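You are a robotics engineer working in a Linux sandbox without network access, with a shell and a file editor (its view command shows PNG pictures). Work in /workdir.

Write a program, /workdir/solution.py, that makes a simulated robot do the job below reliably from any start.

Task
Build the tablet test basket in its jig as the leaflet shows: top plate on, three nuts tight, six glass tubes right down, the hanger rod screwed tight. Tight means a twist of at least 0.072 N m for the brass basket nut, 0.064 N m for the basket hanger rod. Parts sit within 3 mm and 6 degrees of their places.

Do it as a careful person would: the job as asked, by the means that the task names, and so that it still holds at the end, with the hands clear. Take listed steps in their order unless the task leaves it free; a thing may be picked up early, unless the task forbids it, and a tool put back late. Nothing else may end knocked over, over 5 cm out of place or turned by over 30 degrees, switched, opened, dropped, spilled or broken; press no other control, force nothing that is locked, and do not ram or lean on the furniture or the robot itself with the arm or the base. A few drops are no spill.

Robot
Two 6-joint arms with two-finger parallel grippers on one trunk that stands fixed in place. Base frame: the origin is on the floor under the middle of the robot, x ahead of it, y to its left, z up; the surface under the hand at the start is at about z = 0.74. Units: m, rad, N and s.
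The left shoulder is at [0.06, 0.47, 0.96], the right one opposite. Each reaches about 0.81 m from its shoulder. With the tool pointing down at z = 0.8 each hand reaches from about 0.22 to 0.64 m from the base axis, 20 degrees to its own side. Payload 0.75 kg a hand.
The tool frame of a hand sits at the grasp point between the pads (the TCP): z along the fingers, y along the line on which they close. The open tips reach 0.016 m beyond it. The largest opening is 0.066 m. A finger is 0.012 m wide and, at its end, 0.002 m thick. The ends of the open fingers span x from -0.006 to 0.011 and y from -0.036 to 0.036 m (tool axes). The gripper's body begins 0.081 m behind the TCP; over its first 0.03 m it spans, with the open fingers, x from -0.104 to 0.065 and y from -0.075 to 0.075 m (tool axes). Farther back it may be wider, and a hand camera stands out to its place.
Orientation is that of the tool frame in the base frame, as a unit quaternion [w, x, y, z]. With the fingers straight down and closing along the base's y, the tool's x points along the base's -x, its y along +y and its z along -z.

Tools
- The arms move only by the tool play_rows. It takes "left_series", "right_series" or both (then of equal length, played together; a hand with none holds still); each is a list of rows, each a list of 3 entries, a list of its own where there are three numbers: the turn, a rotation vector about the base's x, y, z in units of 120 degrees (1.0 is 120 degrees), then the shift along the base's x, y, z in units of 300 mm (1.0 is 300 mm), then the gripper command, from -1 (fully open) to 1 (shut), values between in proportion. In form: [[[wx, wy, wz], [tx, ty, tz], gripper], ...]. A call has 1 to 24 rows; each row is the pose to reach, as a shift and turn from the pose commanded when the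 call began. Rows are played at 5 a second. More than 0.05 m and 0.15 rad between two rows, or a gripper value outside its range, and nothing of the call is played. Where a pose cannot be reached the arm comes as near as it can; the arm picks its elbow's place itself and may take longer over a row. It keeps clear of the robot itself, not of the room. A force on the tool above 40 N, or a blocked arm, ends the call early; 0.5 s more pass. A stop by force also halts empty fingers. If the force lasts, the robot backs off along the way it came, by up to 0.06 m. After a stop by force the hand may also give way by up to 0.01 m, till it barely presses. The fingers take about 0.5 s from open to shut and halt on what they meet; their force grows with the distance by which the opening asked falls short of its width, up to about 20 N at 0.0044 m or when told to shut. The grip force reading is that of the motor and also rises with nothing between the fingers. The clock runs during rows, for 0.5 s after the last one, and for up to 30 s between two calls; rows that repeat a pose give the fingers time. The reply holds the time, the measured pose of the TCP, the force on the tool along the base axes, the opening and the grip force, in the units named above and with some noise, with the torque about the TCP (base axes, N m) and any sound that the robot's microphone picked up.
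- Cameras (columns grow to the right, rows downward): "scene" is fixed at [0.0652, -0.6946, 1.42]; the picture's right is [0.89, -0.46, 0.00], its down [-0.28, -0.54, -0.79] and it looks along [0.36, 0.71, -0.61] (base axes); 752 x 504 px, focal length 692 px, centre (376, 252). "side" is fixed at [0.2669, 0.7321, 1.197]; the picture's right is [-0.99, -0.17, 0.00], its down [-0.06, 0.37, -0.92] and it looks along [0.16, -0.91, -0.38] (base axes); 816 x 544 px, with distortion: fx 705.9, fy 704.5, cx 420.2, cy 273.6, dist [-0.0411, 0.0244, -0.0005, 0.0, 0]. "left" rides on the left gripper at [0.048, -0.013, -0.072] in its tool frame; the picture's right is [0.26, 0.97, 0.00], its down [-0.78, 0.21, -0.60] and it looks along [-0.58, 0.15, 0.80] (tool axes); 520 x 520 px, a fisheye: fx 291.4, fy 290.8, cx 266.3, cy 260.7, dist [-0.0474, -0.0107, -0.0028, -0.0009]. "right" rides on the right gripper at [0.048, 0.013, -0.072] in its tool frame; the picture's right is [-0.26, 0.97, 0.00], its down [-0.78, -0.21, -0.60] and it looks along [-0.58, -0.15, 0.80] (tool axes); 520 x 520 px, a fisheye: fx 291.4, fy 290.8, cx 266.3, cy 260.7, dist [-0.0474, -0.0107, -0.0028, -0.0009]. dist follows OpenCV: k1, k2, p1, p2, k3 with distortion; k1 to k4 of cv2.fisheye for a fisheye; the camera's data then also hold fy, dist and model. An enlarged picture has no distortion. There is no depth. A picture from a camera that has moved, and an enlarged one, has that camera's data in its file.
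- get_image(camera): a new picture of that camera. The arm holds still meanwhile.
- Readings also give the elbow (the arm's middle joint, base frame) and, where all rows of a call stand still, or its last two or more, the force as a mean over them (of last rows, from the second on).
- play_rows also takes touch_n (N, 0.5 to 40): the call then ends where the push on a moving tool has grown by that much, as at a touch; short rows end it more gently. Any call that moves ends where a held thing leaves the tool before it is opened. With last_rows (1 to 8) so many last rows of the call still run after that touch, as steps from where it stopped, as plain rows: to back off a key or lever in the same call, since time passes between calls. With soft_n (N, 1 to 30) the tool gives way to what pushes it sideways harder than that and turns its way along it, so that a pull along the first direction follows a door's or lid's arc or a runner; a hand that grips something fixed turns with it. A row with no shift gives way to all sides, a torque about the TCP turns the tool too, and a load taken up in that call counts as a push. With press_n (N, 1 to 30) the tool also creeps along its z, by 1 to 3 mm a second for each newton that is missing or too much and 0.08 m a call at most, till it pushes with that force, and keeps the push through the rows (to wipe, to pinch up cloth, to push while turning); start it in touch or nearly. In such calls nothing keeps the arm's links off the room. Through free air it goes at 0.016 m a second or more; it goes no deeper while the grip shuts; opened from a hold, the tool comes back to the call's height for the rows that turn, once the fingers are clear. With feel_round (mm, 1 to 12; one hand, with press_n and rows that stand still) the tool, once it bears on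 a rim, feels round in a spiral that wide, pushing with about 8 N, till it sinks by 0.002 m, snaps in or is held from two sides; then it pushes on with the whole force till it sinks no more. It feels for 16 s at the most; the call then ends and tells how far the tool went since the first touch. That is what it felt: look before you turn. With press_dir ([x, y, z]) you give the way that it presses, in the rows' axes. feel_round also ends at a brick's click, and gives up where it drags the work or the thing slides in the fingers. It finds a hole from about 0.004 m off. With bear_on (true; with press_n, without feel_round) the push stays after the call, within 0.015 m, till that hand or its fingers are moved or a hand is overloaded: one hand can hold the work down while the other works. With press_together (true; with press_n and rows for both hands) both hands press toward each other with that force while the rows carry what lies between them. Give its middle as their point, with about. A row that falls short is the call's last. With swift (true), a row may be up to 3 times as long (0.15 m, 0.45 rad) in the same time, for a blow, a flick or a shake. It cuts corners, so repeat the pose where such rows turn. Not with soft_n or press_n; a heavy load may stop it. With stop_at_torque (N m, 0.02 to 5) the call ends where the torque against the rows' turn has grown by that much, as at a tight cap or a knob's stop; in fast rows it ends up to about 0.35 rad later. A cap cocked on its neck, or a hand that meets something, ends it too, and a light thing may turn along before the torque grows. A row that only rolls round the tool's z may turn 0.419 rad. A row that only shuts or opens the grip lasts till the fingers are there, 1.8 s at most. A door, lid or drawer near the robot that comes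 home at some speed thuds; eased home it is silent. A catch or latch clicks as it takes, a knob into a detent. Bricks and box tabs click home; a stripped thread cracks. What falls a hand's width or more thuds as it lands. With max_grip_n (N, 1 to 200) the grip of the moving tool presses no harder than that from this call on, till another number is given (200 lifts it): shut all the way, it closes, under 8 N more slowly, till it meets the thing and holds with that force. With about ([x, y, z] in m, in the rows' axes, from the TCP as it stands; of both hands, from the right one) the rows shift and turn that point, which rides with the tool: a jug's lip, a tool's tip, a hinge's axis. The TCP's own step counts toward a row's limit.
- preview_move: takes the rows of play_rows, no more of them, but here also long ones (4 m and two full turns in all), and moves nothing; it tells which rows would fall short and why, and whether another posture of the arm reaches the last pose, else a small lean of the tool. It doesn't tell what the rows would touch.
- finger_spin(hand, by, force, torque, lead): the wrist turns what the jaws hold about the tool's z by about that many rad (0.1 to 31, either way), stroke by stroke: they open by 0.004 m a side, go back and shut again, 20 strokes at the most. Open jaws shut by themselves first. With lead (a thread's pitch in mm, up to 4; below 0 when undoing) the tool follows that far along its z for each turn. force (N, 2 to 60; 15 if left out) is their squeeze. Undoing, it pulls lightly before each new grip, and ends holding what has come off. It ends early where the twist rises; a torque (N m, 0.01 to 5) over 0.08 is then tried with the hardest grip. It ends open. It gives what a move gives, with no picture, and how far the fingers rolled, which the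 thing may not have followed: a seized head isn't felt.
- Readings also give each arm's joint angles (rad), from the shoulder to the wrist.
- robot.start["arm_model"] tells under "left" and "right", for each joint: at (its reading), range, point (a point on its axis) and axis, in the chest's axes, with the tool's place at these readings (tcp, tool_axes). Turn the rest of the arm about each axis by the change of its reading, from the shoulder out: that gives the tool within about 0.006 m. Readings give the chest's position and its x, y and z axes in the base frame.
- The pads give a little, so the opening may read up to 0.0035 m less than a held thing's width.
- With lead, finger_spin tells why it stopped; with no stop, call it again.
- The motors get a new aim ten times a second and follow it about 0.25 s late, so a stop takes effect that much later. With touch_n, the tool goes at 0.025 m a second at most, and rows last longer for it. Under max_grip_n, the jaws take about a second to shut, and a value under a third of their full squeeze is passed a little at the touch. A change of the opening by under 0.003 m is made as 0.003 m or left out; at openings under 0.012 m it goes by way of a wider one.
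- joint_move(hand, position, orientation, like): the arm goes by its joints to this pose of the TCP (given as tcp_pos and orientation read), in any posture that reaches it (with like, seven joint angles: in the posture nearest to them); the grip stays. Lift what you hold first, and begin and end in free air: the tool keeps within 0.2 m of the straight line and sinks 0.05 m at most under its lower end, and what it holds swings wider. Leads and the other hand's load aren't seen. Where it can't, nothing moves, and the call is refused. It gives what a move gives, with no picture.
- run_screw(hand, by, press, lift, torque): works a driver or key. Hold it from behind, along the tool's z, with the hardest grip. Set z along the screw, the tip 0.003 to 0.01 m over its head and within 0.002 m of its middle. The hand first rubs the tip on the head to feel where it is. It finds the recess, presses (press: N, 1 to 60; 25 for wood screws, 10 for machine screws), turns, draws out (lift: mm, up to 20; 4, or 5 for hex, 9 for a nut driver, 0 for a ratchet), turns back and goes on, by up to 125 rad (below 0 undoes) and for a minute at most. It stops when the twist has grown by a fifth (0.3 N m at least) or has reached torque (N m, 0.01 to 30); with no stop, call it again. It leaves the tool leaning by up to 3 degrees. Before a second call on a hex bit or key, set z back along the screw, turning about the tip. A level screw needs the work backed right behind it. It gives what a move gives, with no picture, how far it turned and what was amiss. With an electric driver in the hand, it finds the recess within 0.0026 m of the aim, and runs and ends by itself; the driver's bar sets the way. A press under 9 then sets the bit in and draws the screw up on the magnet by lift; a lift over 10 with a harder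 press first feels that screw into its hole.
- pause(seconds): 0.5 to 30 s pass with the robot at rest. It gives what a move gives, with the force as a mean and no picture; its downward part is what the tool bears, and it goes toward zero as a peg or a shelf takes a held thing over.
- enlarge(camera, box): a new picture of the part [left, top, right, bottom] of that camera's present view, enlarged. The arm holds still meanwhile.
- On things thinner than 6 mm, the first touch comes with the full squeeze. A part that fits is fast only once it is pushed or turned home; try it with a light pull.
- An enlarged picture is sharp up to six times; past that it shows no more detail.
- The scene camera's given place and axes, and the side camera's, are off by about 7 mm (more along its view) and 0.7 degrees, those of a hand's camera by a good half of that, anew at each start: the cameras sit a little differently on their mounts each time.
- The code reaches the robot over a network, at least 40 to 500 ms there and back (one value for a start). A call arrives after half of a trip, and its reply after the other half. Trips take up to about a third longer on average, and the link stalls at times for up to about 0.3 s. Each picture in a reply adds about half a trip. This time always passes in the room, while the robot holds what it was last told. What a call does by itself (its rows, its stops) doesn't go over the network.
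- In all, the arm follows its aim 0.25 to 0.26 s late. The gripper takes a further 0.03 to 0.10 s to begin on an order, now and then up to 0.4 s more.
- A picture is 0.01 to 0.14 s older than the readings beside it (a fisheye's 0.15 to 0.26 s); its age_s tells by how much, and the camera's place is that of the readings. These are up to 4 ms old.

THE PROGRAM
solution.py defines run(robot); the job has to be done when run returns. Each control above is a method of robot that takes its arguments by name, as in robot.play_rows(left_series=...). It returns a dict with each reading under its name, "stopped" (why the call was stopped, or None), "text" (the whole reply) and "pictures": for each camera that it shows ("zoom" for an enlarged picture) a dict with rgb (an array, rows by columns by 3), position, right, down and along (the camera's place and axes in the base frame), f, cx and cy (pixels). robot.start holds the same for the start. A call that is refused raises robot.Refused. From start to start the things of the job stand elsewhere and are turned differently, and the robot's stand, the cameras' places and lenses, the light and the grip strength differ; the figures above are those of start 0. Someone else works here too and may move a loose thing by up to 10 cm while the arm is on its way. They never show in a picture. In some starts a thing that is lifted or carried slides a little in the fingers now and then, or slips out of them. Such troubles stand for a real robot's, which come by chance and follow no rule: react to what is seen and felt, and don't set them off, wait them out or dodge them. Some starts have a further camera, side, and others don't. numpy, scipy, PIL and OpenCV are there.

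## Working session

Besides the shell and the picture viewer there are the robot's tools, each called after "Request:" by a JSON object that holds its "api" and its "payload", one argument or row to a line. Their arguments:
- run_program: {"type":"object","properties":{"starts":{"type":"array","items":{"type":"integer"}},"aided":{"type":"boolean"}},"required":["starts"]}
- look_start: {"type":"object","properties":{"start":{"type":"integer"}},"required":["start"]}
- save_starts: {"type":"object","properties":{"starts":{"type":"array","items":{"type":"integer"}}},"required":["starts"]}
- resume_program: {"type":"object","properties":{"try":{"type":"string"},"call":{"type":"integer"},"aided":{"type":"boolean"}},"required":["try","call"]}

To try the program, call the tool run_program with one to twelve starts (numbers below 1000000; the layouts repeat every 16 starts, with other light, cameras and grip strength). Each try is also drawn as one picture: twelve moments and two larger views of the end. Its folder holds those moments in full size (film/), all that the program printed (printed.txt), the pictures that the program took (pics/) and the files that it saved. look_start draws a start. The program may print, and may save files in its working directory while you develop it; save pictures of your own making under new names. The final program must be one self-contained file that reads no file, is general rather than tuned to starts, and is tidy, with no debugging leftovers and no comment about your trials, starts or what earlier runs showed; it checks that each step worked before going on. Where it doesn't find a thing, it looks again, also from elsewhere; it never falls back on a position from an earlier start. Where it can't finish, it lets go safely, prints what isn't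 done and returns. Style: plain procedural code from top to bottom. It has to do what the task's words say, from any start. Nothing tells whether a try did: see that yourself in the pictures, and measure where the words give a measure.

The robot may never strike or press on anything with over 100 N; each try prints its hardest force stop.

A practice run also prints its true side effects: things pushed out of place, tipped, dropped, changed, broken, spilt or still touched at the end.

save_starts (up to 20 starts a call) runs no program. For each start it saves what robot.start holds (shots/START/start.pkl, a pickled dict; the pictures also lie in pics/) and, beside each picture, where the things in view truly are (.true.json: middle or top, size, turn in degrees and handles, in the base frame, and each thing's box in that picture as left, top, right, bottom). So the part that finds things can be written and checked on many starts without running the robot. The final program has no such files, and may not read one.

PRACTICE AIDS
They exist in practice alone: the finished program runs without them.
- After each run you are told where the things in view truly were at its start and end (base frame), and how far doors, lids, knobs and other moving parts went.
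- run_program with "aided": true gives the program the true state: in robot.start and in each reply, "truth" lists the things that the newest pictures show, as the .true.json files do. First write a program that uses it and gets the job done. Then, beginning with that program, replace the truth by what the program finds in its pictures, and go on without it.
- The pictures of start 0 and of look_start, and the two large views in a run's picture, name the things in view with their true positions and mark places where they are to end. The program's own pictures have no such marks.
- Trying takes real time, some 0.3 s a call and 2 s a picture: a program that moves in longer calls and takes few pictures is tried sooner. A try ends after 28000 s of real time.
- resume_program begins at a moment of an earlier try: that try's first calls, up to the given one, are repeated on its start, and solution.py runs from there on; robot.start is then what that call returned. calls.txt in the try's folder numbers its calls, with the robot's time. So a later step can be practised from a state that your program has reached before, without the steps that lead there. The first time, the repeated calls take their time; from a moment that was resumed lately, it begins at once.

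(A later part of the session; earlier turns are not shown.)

```bash
cd /workdir/src; cat e_find.py
```

```text
# ---------------------------------------------------------------- finding the loose parts

MAP_LOW, MAP_STEP, MAP_SIZE = np.array([0.17, -0.51]), 0.0015, (370, 750)
LENGTH = {"plate": BOSS_STUD_TOP, "nut": NUT_TOP, "tube": TUBE_TOP, "rod": ROD_TOP}
RADIUS = {"plate": 0.049, "nut": 0.0078, "tube": TUBE_RADIUS, "rod": 0.011}

# The share of a part's edges that has to match: in a close picture, and in a survey when it stands and when it lies.
CONVINCING = {"plate": 0.4, "nut": 0.32, "tube": 0.28, "rod": 0.33}
SEEN_STANDING = {"plate": 0.25, "nut": 0.31, "tube": 0.28, "rod": 0.26}
SEEN_LYING = {"plate": 0.3, "nut": 0.31, "tube": 0.33, "rod": 0.34}


def middle(thing):
    return apply(thing["pose"], LENGTH[thing["kind"]] / 2 * UP)


def upright(thing):
    return thing["pose"][2, 2] > 0.95


def light_lines(image):
    lines = cv2.morphologyEx(image.min(2), cv2.MORPH_TOPHAT, cv2.getStructuringElement(cv2.MORPH_ELLIPSE, (11, 11)))
    return np.clip((lines - 0.01) / 0.08, 0, 1)


def any_edges(image):
    return np.linalg.norm(doubled_slopes(image, 0.02), axis=2)


def brassy(image):
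    red, green, blue = np.moveaxis(image, 2, 0)
    return np.clip((np.minimum(red, green) - blue) / (red + 0.05) / 0.12 - 1, 0, 1) * (red > green)


def reddish(image):
    red, green, blue = np.moveaxis(image, 2, 0)
    return np.clip((red - np.maximum(green, blue)) / (red + 0.05) / 0.12 - 1.5, 0, 1)


def dark(image):
    return np.clip((1 - image[..., 1] / np.median(image[..., 1])) / 0.15, 0, 1) * not_table(image)


def not_table(image):
    red, green, blue = np.moveaxis(image, 2, 0)
    return np.clip(2.5 - (2 * green - red - blue) / (green + 0.05) / 0.06, 0, 1)


def maps_of(views, clue, heights):
    """The mean of a clue over all views, on level planes at these heights above the table."""
    sums = np.zeros((len(heights), *MAP_SIZE[::-1], 2), np.float32)
    for view in views:
        layer = np.dstack([cv2.GaussianBlur(clue(view["image"]), (0, 0), 1.0) * view["clear"], view["clear"]]).astype(np.float32)
        for total, height in zip(sums, heights):
            total += laid_flat(view, layer, TABLE + height, MAP_LOW, MAP_STEP, MAP_SIZE)
    return sums[..., 0] / (sums[..., 1] + 0.3)


def ring_score(plane, rings, band, strictness=1):
    """How much more the plane shows on the rings (centre, radius) than beside them."""
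    half = int((max(length(centre) + radius for centre, radius in rings) + 3 * band) / MAP_STEP)
    cells = np.stack(np.meshgrid(*[np.arange(-half, half + 1) * MAP_STEP] * 2), -1)
    off = np.min([abs(np.linalg.norm(cells - centre, axis=2) - radius) for centre, radius in rings], 0)
    on, beside = off < band, (off > 1.6 * band) & (off < 3 * band)
    return cv2.filter2D(plane, -1, on / on.sum() - strictness * beside / beside.sum(), borderType=cv2.BORDER_CONSTANT)


def best_spots(scores, apart, floor, most):
    """Peaks over a list of score maps, as (which map, x and y)."""
    scores = np.array(scores)
    return [(int(scores[:, row, column].argmax()), MAP_LOW + MAP_STEP * np.array([column, row]))
            for row, column in peaks(scores.max(0), int(apart / MAP_STEP), floor, most)]


def lying(yaw, slope=0.0):
    return pose(rot_z(yaw) @ rot_y(np.pi / 2 - slope))


def brass_spots(views, strictness=1, floor=0.2):
    """Brass patches of a nut's size. The stricter, the less brass or yellow there may be round them."""
    score = ring_score(maps_of(views, brassy, [0.009])[0], [((0, 0), 0)], 0.007, strictness)
    return [spot for _, spot in best_spots([score], 0.008, floor, 8)]


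def standing_guesses(views):
    """Guesses as (kind, pose, doubt about its place, turns to try from that pose)."""
    still, guesses = [np.eye(4)], []
    feet = (0, 0.008)
    rims = [ring_score(plane, [((0, 0), 0.0112)], 0.0013) for plane in maps_of(views, light_lines, np.add(feet, TUBE_TOP))]
    for which, spot in best_spots(rims, 0.012, 0.07, 14):
        guesses.append(("tube", shift(*spot, TABLE + feet[which]), 0.003, still))
    faces, yaws = maps_of(views, any_edges, [PLATE_TOP])[0], np.radians(np.arange(0, 60, 6))
    plates = [ring_score(faces, [((0, 0), 0.049)] + [(rot_z(yaw)[:2, :2] @ socket, 0.0136) for socket in SOCKETS], 0.0015) for yaw in yaws]
    for which, spot in best_spots(plates, 0.04, 0.06, 3):
        guesses.append(("plate", pose(rot_z(yaws[which]), [*spot, TABLE]), 0.003, still))
    for spot in brass_spots(views):
        guesses.append(("nut", shift(*spot, TABLE), 0.003, still))
    for _, spot in best_spots([ring_score(maps_of(views, reddish, [0.089])[0], [((0, 0), 0)], 0.01)], 0.02, 0.2, 4):
        guesses.append(("rod", shift(*spot, TABLE + 0.005), 0.003, still))
    return guesses


def lying_tube_guesses(views):
    """Find pairs of long lines a tube's width apart."""
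    sums, fine = np.zeros((*MAP_SIZE[::-1], 3), np.float32), (2 * MAP_SIZE[0], 2 * MAP_SIZE[1])
    for view in views:
        flat = laid_flat(view, np.dstack([view["image"], view["clear"]]), TABLE + 0.015, MAP_LOW, MAP_STEP / 2, fine)
        clear = cv2.erode(flat[..., 3], np.ones((5, 5)))[..., None]
        sums += cv2.resize(np.dstack([doubled_slopes(flat[..., :3], 0.006) * clear, clear]), MAP_SIZE, interpolation=cv2.INTER_AREA)
    field = sums[..., :2] / (sums[..., 2:] + 1)
    x, y = np.meshgrid(*[np.arange(-28, 29) * MAP_STEP] * 2)
    yaws, scores = np.radians(np.arange(0, 180, 7.5)), []
    for yaw in yaws:
        along, across = x * np.cos(yaw) + y * np.sin(yaw), y * np.cos(yaw) - x * np.sin(yaw)
        lines = field @ np.float32([-np.cos(2 * yaw), -np.sin(2 * yaw)])
        bands = [(abs(along) < 0.033) & (abs(across - off) < 0.004) for off in (-0.012, 0.012, -0.025, 0.025)]
        left, right, *beside = [cv2.filter2D(lines, -1, band / band.sum()) for band in bands]
        scores.append(np.minimum(left, right) - np.clip(beside, 0, 1).mean(0))
    level, leaning = [(0.012, 0.012), (0.02, 0.02)], [(0.012, 0.021), (0.021, 0.012), (0.012, 0.03), (0.03, 0.012)]
    return [("tube", shift(*spot, TABLE), 0.021,
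             [shift(z=(a + b) / 2) @ lying(yaws[which] + off, np.arcsin((b - a) / TUBE_TOP)) @ shift(z=-TUBE_TOP / 2)
              for a, b in ends for off in (-0.1, 0, 0.1)])
            for which, spot in best_spots(scores, 0.025, 0.1, 14) for ends in (level, leaning)]


def lying_rod_guesses(views):
    """Either end of a fallen rod may rest on the table or on something."""
    knobs, reach = (0.011, 0.024, 0.037), (KNOB_FOOT + ROD_TOP) / 2
    spots = best_spots([ring_score(plane, [((0, 0), 0)], 0.01) for plane in maps_of(views, reddish, knobs)], 0.015, 0.2, 4)
    return [("rod", shift(*spot, TABLE + knobs[which]), 0.004,
             [lying(yaw, np.arcsin((knobs[which] - foot) / reach)) @ shift(z=-reach)
              for yaw in np.radians(np.arange(0, 360, 4)) for foot in (0.007, 0.02, 0.033)]) for which, spot in spots]


def lying_nut_guesses(views):
    turns = [lying(yaw) @ shift(z=-NUT_TOP / 2) for yaw in np.radians(np.arange(0, 360, 15))]
    return [("nut", shift(*spot, TABLE + RADIUS["nut"]), 0.003, turns) for spot in brass_spots(views, 3, 0.62)]


def leaning_plate_guesses(views):
    """A plate that has come down on something rests on its rim at the other side."""
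    spots = best_spots([ring_score(maps_of(views, dark, [0.012])[0], [((0, 0), 0)], 0.035)], 0.05, 0.2, 4)
    turns = [pose(rot(lean * rot_z(way)[:, 0]) @ rot_z(yaw), RADIUS["plate"] * np.sin(lean) * UP) for lean in (0.09, 0.18, 0.27)
             for way in np.radians(np.arange(0, 360, 30)) for yaw in np.radians(np.arange(0, 60, 6))]
    return [("plate", shift(*spot, TABLE), 0.012, turns) for _, spot in spots]


def freedom(thing, doubt):
    """How far a fit may turn and shift a part that rests on the table."""
    if upright(thing):
        tip = 0.004 if thing["pose"][2, 2] > 0.999 else 0.05
        return [tip, tip, 0.05 * (thing["kind"] == "plate"), doubt, doubt, 0.0015]
    return [0.08, 0.08, 0, doubt, doubt, doubt]


def oriented(views, thing):
    """A plate looks alike every sixth of a turn but for its post holes: turn it to where these show."""
    if thing["kind"] != "plate":
        return thing
    patch, choices = lattice(*[np.linspace(-0.003, 0.003, 7)] * 2, [PLATE_TOP]), []
    for frame in (thing["pose"], thing["pose"] @ pose(rot_z(np.pi / 3))):
        patches = [apply(frame @ shift(*post), patch) for post in POSTS]
        roughness = [sample(view["image"], pixels(view, points)[None])[0].std(0).sum()
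                     for view in views for points in patches if in_sight(view, points).all()]
        choices.append((np.median(roughness) if roughness else 0, frame))
    return {**thing, "pose": max(choices, key=lambda choice: choice[0])[1]}


def confirm(views, kind, start, doubt, turns, others):
    """Fit a guess in the views that show it best. Returns the thing and the share of its edges that match."""
    thing = {"kind": kind, "pose": start}
    spots = axis_points({"kind": kind, "pose": start @ turns[0]})
    views = [view for view in views if in_sight(view, spots).any()]
    views = sorted(views, key=lambda view: length(view["camera"][:3, 3] - spots[3]) / view["focal"] / in_sight(view, spots).mean() ** 2)[:5]
    thing = moved([thing], scan(views, [thing], others, turns, doubt, 0.001 + doubt / 28))[0]
    move, share = match(views, [thing], others, freedom(thing, 0.003), 0.002)
    return oriented(views, moved([thing], move)[0]), share


def axis_points(thing, count=7):
    return apply(thing["pose"], np.outer(np.linspace(0.1, 0.9, count), LENGTH[thing["kind"]] * UP))


def overlap(a, b):
    apart = np.linalg.norm(axis_points(a)[:, None] - axis_points(b), axis=2).min()
    return apart < 0.75 * (RADIUS[a["kind"]] + RADIUS[b["kind"]]) and {a["kind"], b["kind"]} != {"plate", "nut"}


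def find_parts(views, wanted, basket):
    """The best supported loose parts, at most wanted[kind] of each."""
    found = []

    def accept(guesses, needed):
        results = [confirm(views, *guess, basket) for guess in guesses
                   if wanted[guess[0]] and length(guess[1][:2, 3] - basket[0]["pose"][:2, 3]) > 0.05]
        for thing, share in sorted(results, key=lambda result: -result[1]):
            room = wanted[thing["kind"]] - sum(other["kind"] == thing["kind"] for other in found)
            if room and share > needed[thing["kind"]] and not any(overlap(thing, other) for other in found):
                found.append(thing)

    accept(standing_guesses(views), SEEN_STANDING)
    for kind, fallen_guesses in (("plate", leaning_plate_guesses), ("tube", lying_tube_guesses),
                                 ("nut", lying_nut_guesses), ("rod", lying_rod_guesses)):
        if sum(thing["kind"] == kind for thing in found) < wanted[kind]:
            accept(fallen_guesses(views), SEEN_LYING)
    return found


def free_table(views, things):
    """For each cell of the map, how far it is to anything low that isn't one of the parts."""
    free = (maps_of(views, lambda image: 1 - not_table(image), [0.008])[0] > 0.4).astype(np.uint8)
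    for thing in things:
        if thing["kind"] in ("plate", "nut") or not upright(thing):
            for point in axis_points(thing):
                centre = np.round((point[:2] - MAP_LOW) / MAP_STEP).astype(int).tolist()
                cv2.circle(free, centre, int((RADIUS[thing["kind"]] + 0.005 * upright(thing)) / MAP_STEP), 1, -1)
    return cv2.distanceTransform(cv2.morphologyEx(free, cv2.MORPH_CLOSE, np.ones((5, 5))), cv2.DIST_L2, 5) * MAP_STEP
```

```bash
cd /workdir/src; cat f_plan.py
```

```text
# ---------------------------------------------------------------- keeping clear

PAD = np.array([0.0035, 0.0, TIP])
CLUTTER_TOP = TABLE + 0.026
PILLARS = {"jig": [((0, 0), 0.049, 0.010)] + [(post, 0.0045, STUD_TOP) for post in POSTS],
           "plate": [((0, 0), 0.049, PLATE_TOP), ((0, 0), 0.007, BOSS_TOP), ((0, 0), 0.0025, BOSS_STUD_TOP)],
           **{kind: [((0, 0), RADIUS[kind], LENGTH[kind])] for kind in ("nut", "tube", "rod")}}


def hand_points(opening):
    """Points on the gripper in the tool's frame, and the extra room that each wants."""
    fingers = np.vstack([lattice(np.linspace(-0.0014 - 0.355 * back, 0.0084 + 0.3 * back, 3 + int(back / 0.015)),
                                 side * (opening / 2 + np.array([0.098 * back, 0.002 + 0.45 * back])), [TIP - back])
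                         for side in (1, -1) for back in (0, 0.003, 0.006, 0.01, 0.015, 0.022, 0.03, 0.04, 0.055, 0.07)])
    across = np.linspace(-0.03, 0.03, 5)
    body = np.vstack([lattice([-0.035, -0.012, 0.012, 0.035], np.linspace(-0.075, 0.075, 9), [-0.081]),
                      lattice([0.045, 0.066], across, [-0.07]), lattice([0.068], across, [-0.095]),
                      lattice(np.linspace(-0.11, -0.05, 4), across, [-0.095]),
                      lattice([-0.035, 0.035], [-0.035, 0.035], [-0.13, -0.18, -0.23])])
    return np.vstack([fingers, body]), np.r_[0.08 * (TIP - fingers[:, 2]), np.full(len(body), 0.006)]


def part_points(thing):
    angles, radius = np.radians(np.arange(0, 360, 20)), RADIUS[thing["kind"]]
    ring = np.stack([radius * np.cos(angles), radius * np.sin(angles), 0 * angles], 1)
    heights = [0] if thing["kind"] == "plate" else np.linspace(0, LENGTH[thing["kind"]], 4)
    return apply(thing["pose"], np.vstack([ring + z * UP for z in heights] + [ring / 2]))


def without(things, thing):
    return [other for other in things if other is not thing]


def surroundings(job, target, taken=None):
    """What stands near: upright cylinders (x, y, radius, top), and the x from which the leaflet may lean away."""
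    rows = []
    for thing in job["basket"] + without(job["loose"], taken):
        radius = RADIUS.get(thing["kind"])
        if upright(thing):
            rows += [[*apply(thing["pose"], [*centre, 0])[:2], size, thing["pose"][2, 3] + top] for centre, size, top in PILLARS[thing["kind"]]]
        else:
            rows += [[x, y, radius, z + radius] for x, y, z in axis_points(thing)]
    return {"pillars": np.array(rows), "free": job["free"], "leaflet": max(job["basket"][0]["pose"][0, 3] + 0.11, target[0] + 0.03)}


def room_at(free, points):
    return sample(free, ((points[..., :2] - MAP_LOW) / MAP_STEP).reshape(1, -1, 2))[0]


def clearance(around, points, extra=0.0):
    pillars = around["pillars"]
    aside = np.c_[np.linalg.norm(points[:, None, :2] - pillars[:, :2], axis=2) - pillars[:, 2], room_at(around["free"], points)]
    above = points[:, 2:] - np.r_[pillars[:, 3], CLUTTER_TOP]
    gaps = np.where((aside > 0) & (above > 0), np.hypot(aside, above), np.maximum(aside, above)).min(1)
    height = points[:, 2] - TABLE
    leaflet = 0.7 * (height + around["leaflet"] - points[:, 0])
    trunk = np.maximum(points[:, 0] - 0.17, points[:, 2] - 0.91)
    return float((np.min([gaps, height + 0.004, leaflet, trunk], 0) - extra).min())


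def reachable_near(arm, tool):
    """The joints for this pose, or for the nearest one on the way to the shoulder."""
    inward = unit((shoulder(arm["hand"]) - tool[:3, 3]) * [1, 1, 0])
    for back in np.arange(0, 0.15, 0.003):
        q = joints_for(arm, shift(*(back * inward)) @ tool)
        if q[2] > JOINT_LOW[2] - 0.06:
            break
    return q


def travel(job, arm, goal, opening=None):
    """Go up, across and down to the goal, no higher than the things on the table ask for."""
    start = located(arm)
    around = surroundings(job, np.maximum(start[:3, 3], goal[:3, 3]))
    points, extra = hand_points(max(arm["width"], opening or 0))
    if arm["held"]:
        points = np.vstack([points, part_points(arm["held"])])
        extra = np.pad(extra, (0, len(points) - len(extra)))
    for level in np.arange(min(start[2, 3], goal[2, 3]), 1.06, 0.012):
        ups = [[reachable_near(arm, shift(z=rise) @ end) for rise in np.linspace(0, max(level - end[2, 3], 0), int(max(level - end[2, 3], 0) / 0.025) + 2)]
               for end in (start, goal)]
        across = by_joints(ups[0][-1], ups[1][-1])
        checks = np.linspace(ups[0][-1], ups[1][-1], 3 * len(across))
        if all(clearance(around, apply(located(arm, q), points), extra) > 0.013 for q in checks):
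            break
    rise = ups[0][1:] + ups[0][-1:] if level > start[2, 3] else []
    if rise and opening is not None and not follow(arm, rise):
        return False
    path = (rise if opening is None else []) + across + (ups[1][::-1] if level > goal[2, 3] else [])
    return follow(arm, path, None if opening is None else grip_for(opening))


def make_way(job, arm):
    for other in job["arms"]:
        if other is not arm and length(located(other)[:3, 3] - resting_place(other)[:3, 3]) > 0.04:
            travel(job, other, resting_place(other), FULL_OPENING)


def off_seat(thing, sits):
    """How far a part that sits so is from the pose that it should have. Height on a thread counts less."""
    return length((middle({**thing, "pose": sits}) - middle(thing)) * [1, 1, 0.4 if thing["kind"] in THREAD else 1])


def find_in_basket(job, views):
    """List the parts that were let go over the basket and not seen to be in their seats."""
    for thing in job["unsure"]:
        kind = thing["kind"]
        if any(length(seat[:2, 3] - thing["pose"][:2, 3]) < 0.005 for seat in open_seats(job, kind)):
            heights = (0, -THREAD[kind]) if kind in THREAD else (0, 0.0065, 0.0125)
            seen, share = confirm(views, kind, thing["pose"], 0.002, [shift(z=z) for z in heights], job["basket"])
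            if share > 0.28 and off_seat(thing, seen["pose"]) < 0.0045:
                job["basket"].append(thing)
            elif share > 0.28 and not any(overlap(seen, other) for other in job["loose"]):
                job["loose"].append(seen)


def survey(job):
    """Look over the whole table with both hands and list the loose parts afresh."""
    views = []
    for arm in sorted(job["arms"], key=lambda arm: abs(located(arm)[1, 3])):
        make_way(job, arm)
        side = SIDE[arm["hand"]]
        columns = side * np.array([0.08, 0.26, 0.44] if side > 0 else [0.0, 0.16, 0.32]) + job["surveys"] % 3 * 0.03 * side
        for x, tilt, order in ((0.28, 0.0, 1), (0.33, 0.3, -1), (0.45, 0.35, 1)):
            for y in columns[::order]:
                tools = [pose(aim(-yaw * side, tilt + more), (x, y, 1.02)) for yaw, more in ((0.15, 0), (0.6, 0.1), (0.7, 0.3))]
                tools = [tool for tool in tools if within_reach(joints_for(arm, tool))]
                if tools and travel(job, arm, tools[0], FULL_OPENING):
                    views += [snap(arm, [100, 55, 290, 245]), snap(arm, [230, 55, 420, 245])]
    job["loose"] = []
    find_in_basket(job, views)
    wanted = {kind: count - len(fitted(job, kind) + loose(job, kind)) for kind, count in NEEDED.items()}
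    job["loose"] += find_parts(views, wanted, job["basket"])
    job["free"] = free_table(views, job["loose"])
    job["surveys"] += 1


# ---------------------------------------------------------------- choosing a grasp

NEEDED = {"plate": 1, "nut": 3, "tube": 6, "rod": 1}
SPINS = np.radians(np.arange(0, 360, 10))
TILTS = np.radians([0, 10, 20, 28, 36, 44, 52, 62, 72, 81, 90, -44, -52, -60, -70, -80, -90])
GRIP_HEIGHT = {"plate": 0.0095, "nut": 0.005, "tube": TUBE_TOP - 0.010, "rod": 0.078}
FALLEN_TUBE_GRIPS = np.linspace(GRIP_HEIGHT["tube"], 0.011, 5)
GRIP_WIDTH = {"plate": 0.014, "nut": 0.0152, "tube": 0.0248, "rod": 0.0218}
LEAD_IN = {"plate": STUD_TOP - SHOULDER, "nut": STUD_TOP - SHOULDER - PLATE_TOP,
           "tube": SHOULDER + PLATE_TOP + NUT_TOP - FLOOR, "rod": BOSS_STUD_TOP - BOSS_TOP}
HOVER = 0.035
SLIDE = 0.035
AWKWARD = 6


def fitted(job, kind):
    return [thing for thing in job["basket"] if thing["kind"] == kind]


def open_seats(job, kind):
    """The poses in the basket that still lack a part of this kind."""
    jig = job["basket"][0]["pose"]
    places = {"plate": [(0, 0, SHOULDER)], "nut": [(*post, SHOULDER + PLATE_TOP) for post in POSTS],
              "tube": [(*socket, FLOOR) for socket in SOCKETS], "rod": [(0, 0, SHOULDER + BOSS_TOP)]}[kind]
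    seats = [jig @ shift(*place) for place in places]
    return [seat for seat in seats if all(length(seat[:2, 3] - thing["pose"][:2, 3]) > 0.01 for thing in fitted(job, kind))]


def grip_height(thing):
    return thing.get("grip", GRIP_HEIGHT[thing["kind"]])


def hold_on(thing, spin, tilt):
    """The tool's pose when it grips the thing; one that lies is gripped past its axis."""
    turn = aim(spin, tilt)
    deeper = 0 if upright(thing) else 0.4 * RADIUS[thing["kind"]]
    height = grip_height(thing) + 0.003 * abs(np.sin(tilt))
    return thing["pose"] @ pose(turn, height * UP - turn @ (PAD - deeper * UP))


def posture_cost(arm, tool, rise):
    low, high = joints_for(arm, tool), joints_for(arm, shift(z=rise) @ tool)
    if not (within_reach(low) and within_reach(high)):
        return np.inf
    return (max(0.95 - min(low[2], high[2]), 0) / 0.35) ** 2 + (low[5] / 2.5) ** 2 + (low[3] / 2) ** 2


def crowding_cost(gap):
    return np.inf if gap < 0.0005 else (max(0.009 - gap, 0) / 0.004) ** 2


def grasp_costs(job, thing, rise, spare, taken=None):
    """The cost of having the hand on the thing, by arm, tilt and spin, with the fingers open by spare."""
    around = surroundings(job, thing["pose"][:3, 3], taken)
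    points, extra = hand_points(GRIP_WIDTH[thing["kind"]] + spare)
    costs = np.full((2, len(TILTS), len(SPINS)), np.inf)
    for tilt, spin in np.ndindex(costs.shape[1:]):
        tool = hold_on(thing, SPINS[spin], TILTS[tilt])
        if abs(tool[2, 1]) > 0.36 or tool[2, 2] > -0.1:
            continue
        postures = np.array([posture_cost(arm, tool, rise) for arm in job["arms"]])
        if postures.min() < np.inf:
            costs[:, tilt, spin] = postures + (1 + tool[2, 2]) * 4 + crowding_cost(clearance(around, apply(tool, points), extra))
    return costs


def best_pairing(kind, first, second):
    """The cheapest hold that suits both cost tables: total cost, arm, tilt, first spin, second spin."""
    period = len(SPINS) // 3 if kind == "plate" else 1
    first, second = [costs.reshape(*costs.shape[:2], -1, period) for costs in (first, second)]
    totals = first.min(2) + second.min(2)
    arm, tilt, phase = np.unravel_index(totals.argmin(), totals.shape)
    spins = [SPINS[costs[arm, tilt, :, phase].argmin() * period + phase] for costs in (first, second)]
    return totals.min(), arm, TILTS[tilt], *spins


def resting_spots(job, radius, count=4):
    """Free places on the table that both hands reach."""
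    spots = lattice(np.arange(0.25, 0.46, 0.015), np.arange(-0.2, 0.21, 0.015), [TABLE])
    pillars = surroundings(job, spots[0])["pillars"]
    room = np.minimum(room_at(job["free"], spots), (np.linalg.norm(spots[:, None, :2] - pillars[:, :2], axis=2) - pillars[:, 2]).min(1) - 0.015)
    far = np.maximum(*[np.linalg.norm(spots - shoulder(hand), axis=1) for hand in HANDS])
    chosen = []
    for index in np.argsort(far - 2 * np.minimum(room - radius, 0.04)):
        if len(chosen) < count and room[index] > radius + 0.012 and all(length(spots[index] - spot) > 0.05 for spot in chosen):
            chosen.append(spots[index])
    return [shift(*spot) for spot in chosen]


def ways_to_hold(thing):
    """A fallen tube may be taken with either end as its top, and anywhere along its length."""
    if upright(thing) or thing["kind"] != "tube":
        return [thing]
    ends = (thing["pose"], thing["pose"] @ shift(z=TUBE_TOP) @ pose(rot_y(np.pi)))
    return [{**thing, "pose": end, "grip": grip} for end in ends for grip in FALLEN_TUBE_GRIPS]


def stopovers(job, kind, seat_costs, fallen_tube):
    """Places on the table on the way to the seat, as (part there, its grasp costs, cost of the rest of the way)."""
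    stops = []
    for spot in resting_spots(job, TUBE_TOP / 2 if fallen_tube else RADIUS[kind]):
        standing = {"kind": kind, "pose": spot}
        costs = grasp_costs(job, standing, HOVER, 0.012)
        onward = 2.5 + best_pairing(kind, costs, seat_costs)[0]
        stops.append((standing, costs, onward))
        for yaw in np.radians(np.arange(0, 360, 60)) if fallen_tube else []:
            laid = {"kind": kind, "pose": spot @ shift(z=TUBE_RADIUS) @ lying(yaw) @ shift(z=-TUBE_TOP / 2)}
            raising = 1.0 + best_pairing(kind, grasp_costs(job, laid, HOVER, 0.012), costs)[0]
            for grip in FALLEN_TUBE_GRIPS if raising < np.inf else []:
                stops.append(({**laid, "grip": grip}, grasp_costs(job, {**laid, "grip": grip}, HOVER, 0.012), raising + onward))
    return stops


def cheapest_move(job, sources, goals):
    best = {"cost": np.inf}
    for thing, version, take_costs in sources:
        for goal, put_costs, onward in goals:
            cost, arm, tilt, take, put = best_pairing(thing["kind"], take_costs, put_costs)
            if grip_height(version) == grip_height(goal) and cost + onward < best["cost"]:
                best = {"cost": cost + onward, "arm": job["arms"][arm], "thing": thing, "version": version, "tilt": tilt,
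                        "take": take, "goal": goal["pose"] @ pose(rot_z(put - take)), "final": onward == 0}
    return best


def loose(job, kind):
    return [thing for thing in job["loose"] if thing["kind"] == kind]


def costs_at_seat(job, kind, seat, filled):
    """Grasp costs at a seat once these others are filled. A rod is best held aslant, so that its foot shows."""
    basket = job["basket"] + [{"kind": kind, "pose": other} for other in without(filled, seat)]
    costs = grasp_costs({**job, "basket": basket}, {"kind": kind, "pose": shift(z=0.002) @ seat}, LEAD_IN[kind] + 0.01, 0.004)
    return costs + 2.0 * (kind == "rod") * (abs(TILTS[:, None]) < 0.3)


def plan_move(job, kind, things):
    """The next move of one of the things toward the seat that can least wait: into it, or to a place on the way."""
    seats = open_seats(job, kind)
    if not things or not seats:
        return None
    while len(seats) > 1:
        seats = without(seats, min(seats, key=lambda seat: costs_at_seat(job, kind, seat, seats).min()))
    seat, seat_costs = seats[0], costs_at_seat(job, kind, seats[0], [])
    for standing in (True, False):
        sources = [(thing, version, grasp_costs(job, version, HOVER, 0.012, thing))
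                   for thing in things if upright(thing) == standing for version in ways_to_hold(thing)]
        fallen_tube = kind == "tube" and not standing
        goals = [] if fallen_tube else [({"kind": kind, "pose": seat}, seat_costs, 0)]
        if sources and cheapest_move(job, sources, goals)["cost"] > 4:
            goals += stopovers(job, kind, seat_costs, fallen_tube)
        plan = cheapest_move(job, sources, goals)
        if plan["cost"] < np.inf:
            return plan
    return None


def access(job, thing):
    """The cost of the best grasp on a loose part."""
    return min(grasp_costs(job, version, HOVER, 0.012, thing).min() for version in ways_to_hold(thing))


def shut_in_later(job):
    """The fallen tubes that no hand could reach once the plate and its nuts are on."""
    later = {**job, "loose": [], "basket": job["basket"] + [{"kind": "plate", "pose": seat @ shift(z=NUT_TOP)} for seat in open_seats(job, "plate")]}
    return [thing for thing in loose(job, "tube") if not upright(thing) and access(later, thing) > AWKWARD]


def stand_places(job, rod):
    """Where the rod can be slid in its stand, which never gets farther than SLIDE from its own place."""
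    places = []
    for way in [SLIDE * rot_z(angle)[:, 0] - job["slid"] for angle in np.radians(np.arange(0, 360, 30))]:
        place = shift(*way) @ rod["pose"]
        front = place[:3, 3] + np.array([0.02 * rot_z(angle) @ unit(way) for angle in (-0.9, 0, 0.9)])
        track = np.linspace(rod["pose"][:3, 3], place[:3, 3], 6)
        gaps = [np.linalg.norm((track - middle(thing))[:, :2], axis=1).min() - RADIUS[thing["kind"]] for thing in without(job["loose"], rod)]
        if length(way) > 0.025 and room_at(job["free"], front).min() > 0.012 and min(gaps, default=1) > STAND_RADIUS + 0.008:
            places.append(place)
    return places


def plan_clearing(job, kind):
    """The move of a standing part that opens the way to a part of this kind, or None."""
    blocked, best = [thing for thing in loose(job, kind) if access(job, thing) > AWKWARD], {"cost": np.inf}
    for other in filter(upright, job["loose"]):
        rest = without(job["loose"], other)
        freed = [thing for thing in without(blocked, other)
                 if length(middle(thing) - middle(other)) < 0.2 and access({**job, "loose": rest}, thing) < access(job, thing) - 1]
        goals = []
        for place in [] if not freed else stand_places(job, other) if other["kind"] == "rod" else resting_spots(job, RADIUS[other["kind"]]):
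            goal = {"kind": other["kind"], "pose": place}
            trial = {**job, "loose": rest + [goal]}
            costs = np.array([access(trial, thing) for thing in freed])
            goals.append((goal, grasp_costs(trial, goal, HOVER, 0.012, goal), 1 + costs.min() + np.minimum(costs, 10).mean()))
        if goals:
            plan = cheapest_move(job, [(other, other, grasp_costs(job, other, HOVER, 0.012, other))], goals)
            best = min(best, {**plan, "slide": other["kind"] == "rod"}, key=lambda entry: entry["cost"])
    return best if best["cost"] < np.inf else None
```

```bash
cd /workdir/src; cat g_hand.py
```

```text
# ---------------------------------------------------------------- taking a part

def ball_round(thing):
    return middle(thing), np.hypot(RADIUS[thing["kind"]], LENGTH[thing["kind"]] / 2) + 0.012


def find_again(job, arm, thing):
    """The thing's pose as the hovering hand sees it, or None if it is no longer there."""
    views, others = [look_at(arm, *ball_round(thing))], job["basket"] + without(job["loose"], thing)
    thing = moved([thing], scan(views, [thing], others, [np.eye(4)], 0.007, 0.001))[0]
    move, share = match(views, [thing], others, freedom(thing, 0.002), 0.0015)
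    return oriented(views, moved([thing], move)[0])["pose"] if share > CONVINCING[thing["kind"]] else None


def in_hand(arm):
    return moved([arm["held"]], located(arm))[0]


def tool_for(arm, place):
    """The tool's pose that brings the held part to this place."""
    return place @ inverse(arm["held"]["pose"])


def still_held(arm):
    return -0.0045 < arm["width"] - GRIP_WIDTH[arm["held"]["kind"]] < 0.003


def measure_held(job, arm, view):
    """Find how the part sits in the fingers, also after it has slid or swung between them."""
    thing, tool = in_hand(arm), located(arm)
    kind, axis = thing["kind"], thing["pose"][:3, 2]
    across = unit(np.cross(tool[:3, 1], axis))
    pivot = pose(np.stack([across, np.cross(axis, across), axis], 1), apply(thing["pose"], grip_height(thing) * UP))
    spread = [0.01, 0.04, 0.03 * (kind == "plate"), 0.002, 0.0007, 0.001]
    small = [shift(z=z) @ pose(rot_y(angle)) for z in (0, -0.003, -0.006) for angle in np.radians(np.arange(-15, 16, 3))]
    large = [shift(z=z) @ pose(rot_y(angle) @ rot_z(spin)) for z in np.arange(-0.008, 0.003, 0.002)
             for angle in np.radians(np.arange(-30, 31, 3)) for spin in ((-0.1, 0, 0.1) if kind == "plate" else (0,))]
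    fits = []
    for slides, span in (([np.eye(4)], 0), (small, 0.002), (large, 0.005)):
        first = scan([view], [thing], job["basket"], slides, span, 0.001, pivot)
        move, share = match([view], moved([thing], first), job["basket"], spread, 0.002, first @ pivot)
        shown = len(outline(view, moved([thing], move @ first), job["basket"]))
        fits.append(((share - 0.2 - 0.05 * len(fits)) * shown, share, move @ first))
        if len(fits) > 1 and max(fit[1] for fit in fits) > CONVINCING[kind] + 0.1:
            break
    _, share, move = max(fits, key=lambda result: result[0])
    if share > CONVINCING[kind]:
        arm["held"]["pose"] = inverse(tool) @ move @ thing["pose"]
    return share > CONVINCING[kind]


def check_held(job, arm):
    return still_held(arm) and measure_held(job, arm, look_at(arm, *ball_round(in_hand(arm))))


def settle(arm, tool, point, sideways, upward):
    """Aim again until this point of the tool is where the pose has it. False if it stays well off."""
    for attempt in range(4):
        off = apply(located(arm), point) - apply(tool, point)
        error = max(length(off[:2]) / sideways, abs(off[2]) / upward)
        if error < 1 + 0.3 * attempt or attempt == 3:
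            return error < 2
        glide(arm, tool)


def take_hold(job, plan):
    """Shut the fingers on the planned part. Returns "held", "replan" if it lies a little otherwise, or "lost"."""
    arm, thing, version = plan["arm"], plan["thing"], plan["version"]
    planned = hold_on(version, plan["take"], plan["tilt"])
    make_way(job, arm)
    seen = find_again(job, arm, thing) if travel(job, arm, shift(z=HOVER) @ planned, GRIP_WIDTH[thing["kind"]] + 0.012) else None
    if seen is None:
        return "lost"
    part = moved([version], seen @ inverse(thing["pose"]))[0]
    thing["pose"] = seen
    tool = hold_on(part, plan["take"], plan["tilt"])
    if length(tool[:3, 3] - planned[:3, 3]) > 0.005 or length(rotvec(tool @ inverse(planned))) > 0.15:
        return "replan"
    if not (glide(arm, shift(z=0.6 * HOVER) @ tool) and glide(arm, tool) and settle(arm, tool, PAD, 0.0015, 0.0015)):
        return "lost"
    part = moved([part], inverse(located(arm)))[0]
    set_fingers(arm, 0)
    arm["held"] = moved([part], shift(y=-apply(part["pose"], grip_height(part) * UP)[1]))[0]
    job["loose"] = without(job["loose"], thing)
    return "held" if still_held(arm) else "lost"


def lift(job, arm):
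    return glide(arm, shift(z=HOVER) @ located(arm)) and check_held(job, arm)


def let_go(arm, opening):
    arm["held"] = None
    set_fingers(arm, opening)
    glide(arm, shift(z=0.022) @ located(arm))


def leave_on_table(job, arm, place):
    """Bring the held part straight to this place on the table and let go of it."""
    kind = arm["held"]["kind"]
    glide(arm, tool_for(arm, place), 0.003)
    job["loose"].append({"kind": kind, "pose": pose(place[:3, :3], [*in_hand(arm)["pose"][:2, 3], place[2, 3]])})
    let_go(arm, GRIP_WIDTH[kind] + 0.012)


def set_down(job, arm, place):
    """Carry the held part to a place on the table. False if it is lost on the way."""
    travel(job, arm, tool_for(arm, shift(z=0.02) @ place))
    if not check_held(job, arm):
        return False
    glide(arm, tool_for(arm, shift(z=0.008) @ place))
    leave_on_table(job, arm, shift(z=-0.0015) @ place)
    return True


# ---------------------------------------------------------------- fitting a part

THREAD = {"nut": 0.0042, "rod": 0.0042}
SNAGS = {"plate": [LEAD_IN["plate"]], "tube": [LEAD_IN["tube"], SHOULDER + PLATE_TOP - FLOOR, 0.010 - FLOOR]}


def basket_move(job, views, pivot, also=()):
    """How the jig and its plate are displaced in these pictures, or None if they don't show."""
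    bodies, others, fits = job["basket"][:2], job["basket"][2:] + list(also), []
    others = [{**thing, "kind": "fitted tube"} if thing["kind"] == "tube" and thing["pose"][2, 3] < TABLE + 0.03 else thing for thing in others]
    for first in (np.eye(4), scan(views, bodies, others, [shift(z=z) for z in (-0.002, 0, 0.002)], 0.004, 0.001)):
        move, share = match(views, moved(bodies, first), others, [0.006] * 3 + [0.002] * 3, 0.002, first @ pivot)
        fits.append((share, move @ first))
    share, move = max(fits, key=lambda result: result[0])
    return move if share > 0.3 else None


def basket_views(job, arm, thing):
    wide = look_at(arm, job["basket"][0]["pose"][:3, 3] + 0.05 * UP, 0.07)
    return [wide] if thing["kind"] == "plate" else [wide, look_at(arm, *ball_round(thing))]


def sight_seat(job, arm, seat):
    """Take basket and held part from the same place. Returns the seat's pose as this hand sees it, or None."""
    if not still_held(arm):
        return None
    views = basket_views(job, arm, in_hand(arm))
    move = basket_move(job, views, seat, [in_hand(arm)]) if measure_held(job, arm, views[-1]) else None
    return None if move is None else move @ seat


def inspect(job, arm, thing):
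    """The pose in which a part that was let go sits on the basket, or None if it isn't there."""
    for step_back in (0, 0.015):
        if step_back:
            glide(arm, shift(z=step_back) @ located(arm))
        views = basket_views(job, arm, thing)
        move = basket_move(job, views, thing["pose"], [thing])
        if move is None:
            continue
        spread = [0.02, 0.02, 0.02 * (thing["kind"] == "plate"), 0.002, 0.002, 0.002]
        fits = [(*match(views, moved([thing], move @ shift(z=z)), moved(job["basket"], move), spread, 0.002), z) for z in (0, 0.0055)]
        better, share, z = max(fits, key=lambda result: result[1] - 15 * result[2])
        if share > 0.7 * CONVINCING[thing["kind"]]:
            return inverse(move) @ better @ move @ shift(z=z) @ thing["pose"]
    return None


def lower(arm, seat, height, step=0.004):
    """Bring the held part to this height over its seat. Returns how far it stayed above that."""
    glide(arm, tool_for(arm, seat @ shift(z=height)), step)
    return (inverse(seat) @ in_hand(arm)["pose"])[2, 3] - height


def line_up(arm, seat, height):
    lower(arm, seat, height, 0.007)
    settle(arm, tool_for(arm, seat @ shift(z=height)), arm["held"]["pose"][:3, 3], 0.0007, 0.0015)


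def pass_snag(arm, seat, height):
    """Lower the held part past an edge at this height. If it lands on the edge, lift it and swing its foot aside a little."""
    for attempt in range(4):
        pivot = shift(z=height + 0.06)
        aimed = seat @ pivot @ pose(rot(0.015 * (attempt > 0) * rot_z(2.1 * attempt)[:, 0])) @ inverse(pivot)
        line_up(arm, aimed, height + 0.004)
        if lower(arm, aimed, height - 0.005) < 0.0025:
            return True
    return False


def through_hole(job, seat):
    """A tube's seat, leaning so that it passes through the middle of the plate's hole."""
    holes = apply(job["basket"][1]["pose"], [[*socket, PLATE_TOP / 2] for socket in SOCKETS]) - seat[:3, 3]
    return pose(swing(UP, min(holes, key=length)) @ seat[:3, :3], seat[:3, 3])


def enter(job, arm, seat, seen):
    """One try at bringing the held part from above its seat down into it, or onto its thread."""
    kind = arm["held"]["kind"]
    if kind not in THREAD:
        if not all(pass_snag(arm, seen, height) for height in SNAGS[kind]):
            return False
        return kind == "tube" or lower(arm, seen, -0.001) < 0.0035
    line_up(arm, seen, LEAD_IN[kind] + 0.0035)
    lower(arm, seen, THREAD[kind] - 0.002, 0.003)
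    seen = sight_seat(job, arm, seat)
    if seen is None:
        return False
    foot = (inverse(seen) @ in_hand(arm)["pose"])[:3, 3]
    return length(foot[:2]) + foot[2] < THREAD[kind] + 0.0038


def insert(job, plan):
    """Put the held part into its seat, let go and see where it is. False if that doesn't show, or if it wouldn't go in."""
    arm, kind = plan["arm"], plan["thing"]["kind"]
    seat = through_hole(job, plan["goal"]) if kind == "tube" else plan["goal"]
    travel(job, arm, tool_for(arm, seat @ shift(z=LEAD_IN[kind] + 0.008)))
    seen = seat
    for attempt in range(6):
        sighted = sight_seat(job, arm, seat)
        seen = seen if sighted is None else sighted
        if sighted is not None and enter(job, arm, seat, seen) or not still_held(arm):
            break
        lower(arm, seen, LEAD_IN[kind] + 0.008 + 0.004 * (attempt % 2), 0.008)
    else:
        return False
    let_go(arm, GRIP_WIDTH[kind] + 0.005)
    thing = {"kind": kind, "pose": seat @ shift(z=THREAD.get(kind, 0))}
    sits = inspect(job, arm, thing)
    if sits is not None and off_seat(thing, sits) < 0.003:
        flat = pose(rot_z(heading(sits[:, 0])), [*sits[:2, 3], seat[2, 3]])
        job["basket"].append({**thing, "pose": flat} if kind == "plate" else thing)
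        return True
    job["unsure"].append(thing)
    if sits is not None:
        job["loose"].append({**thing, "pose": sits})
    return sits is not None
```

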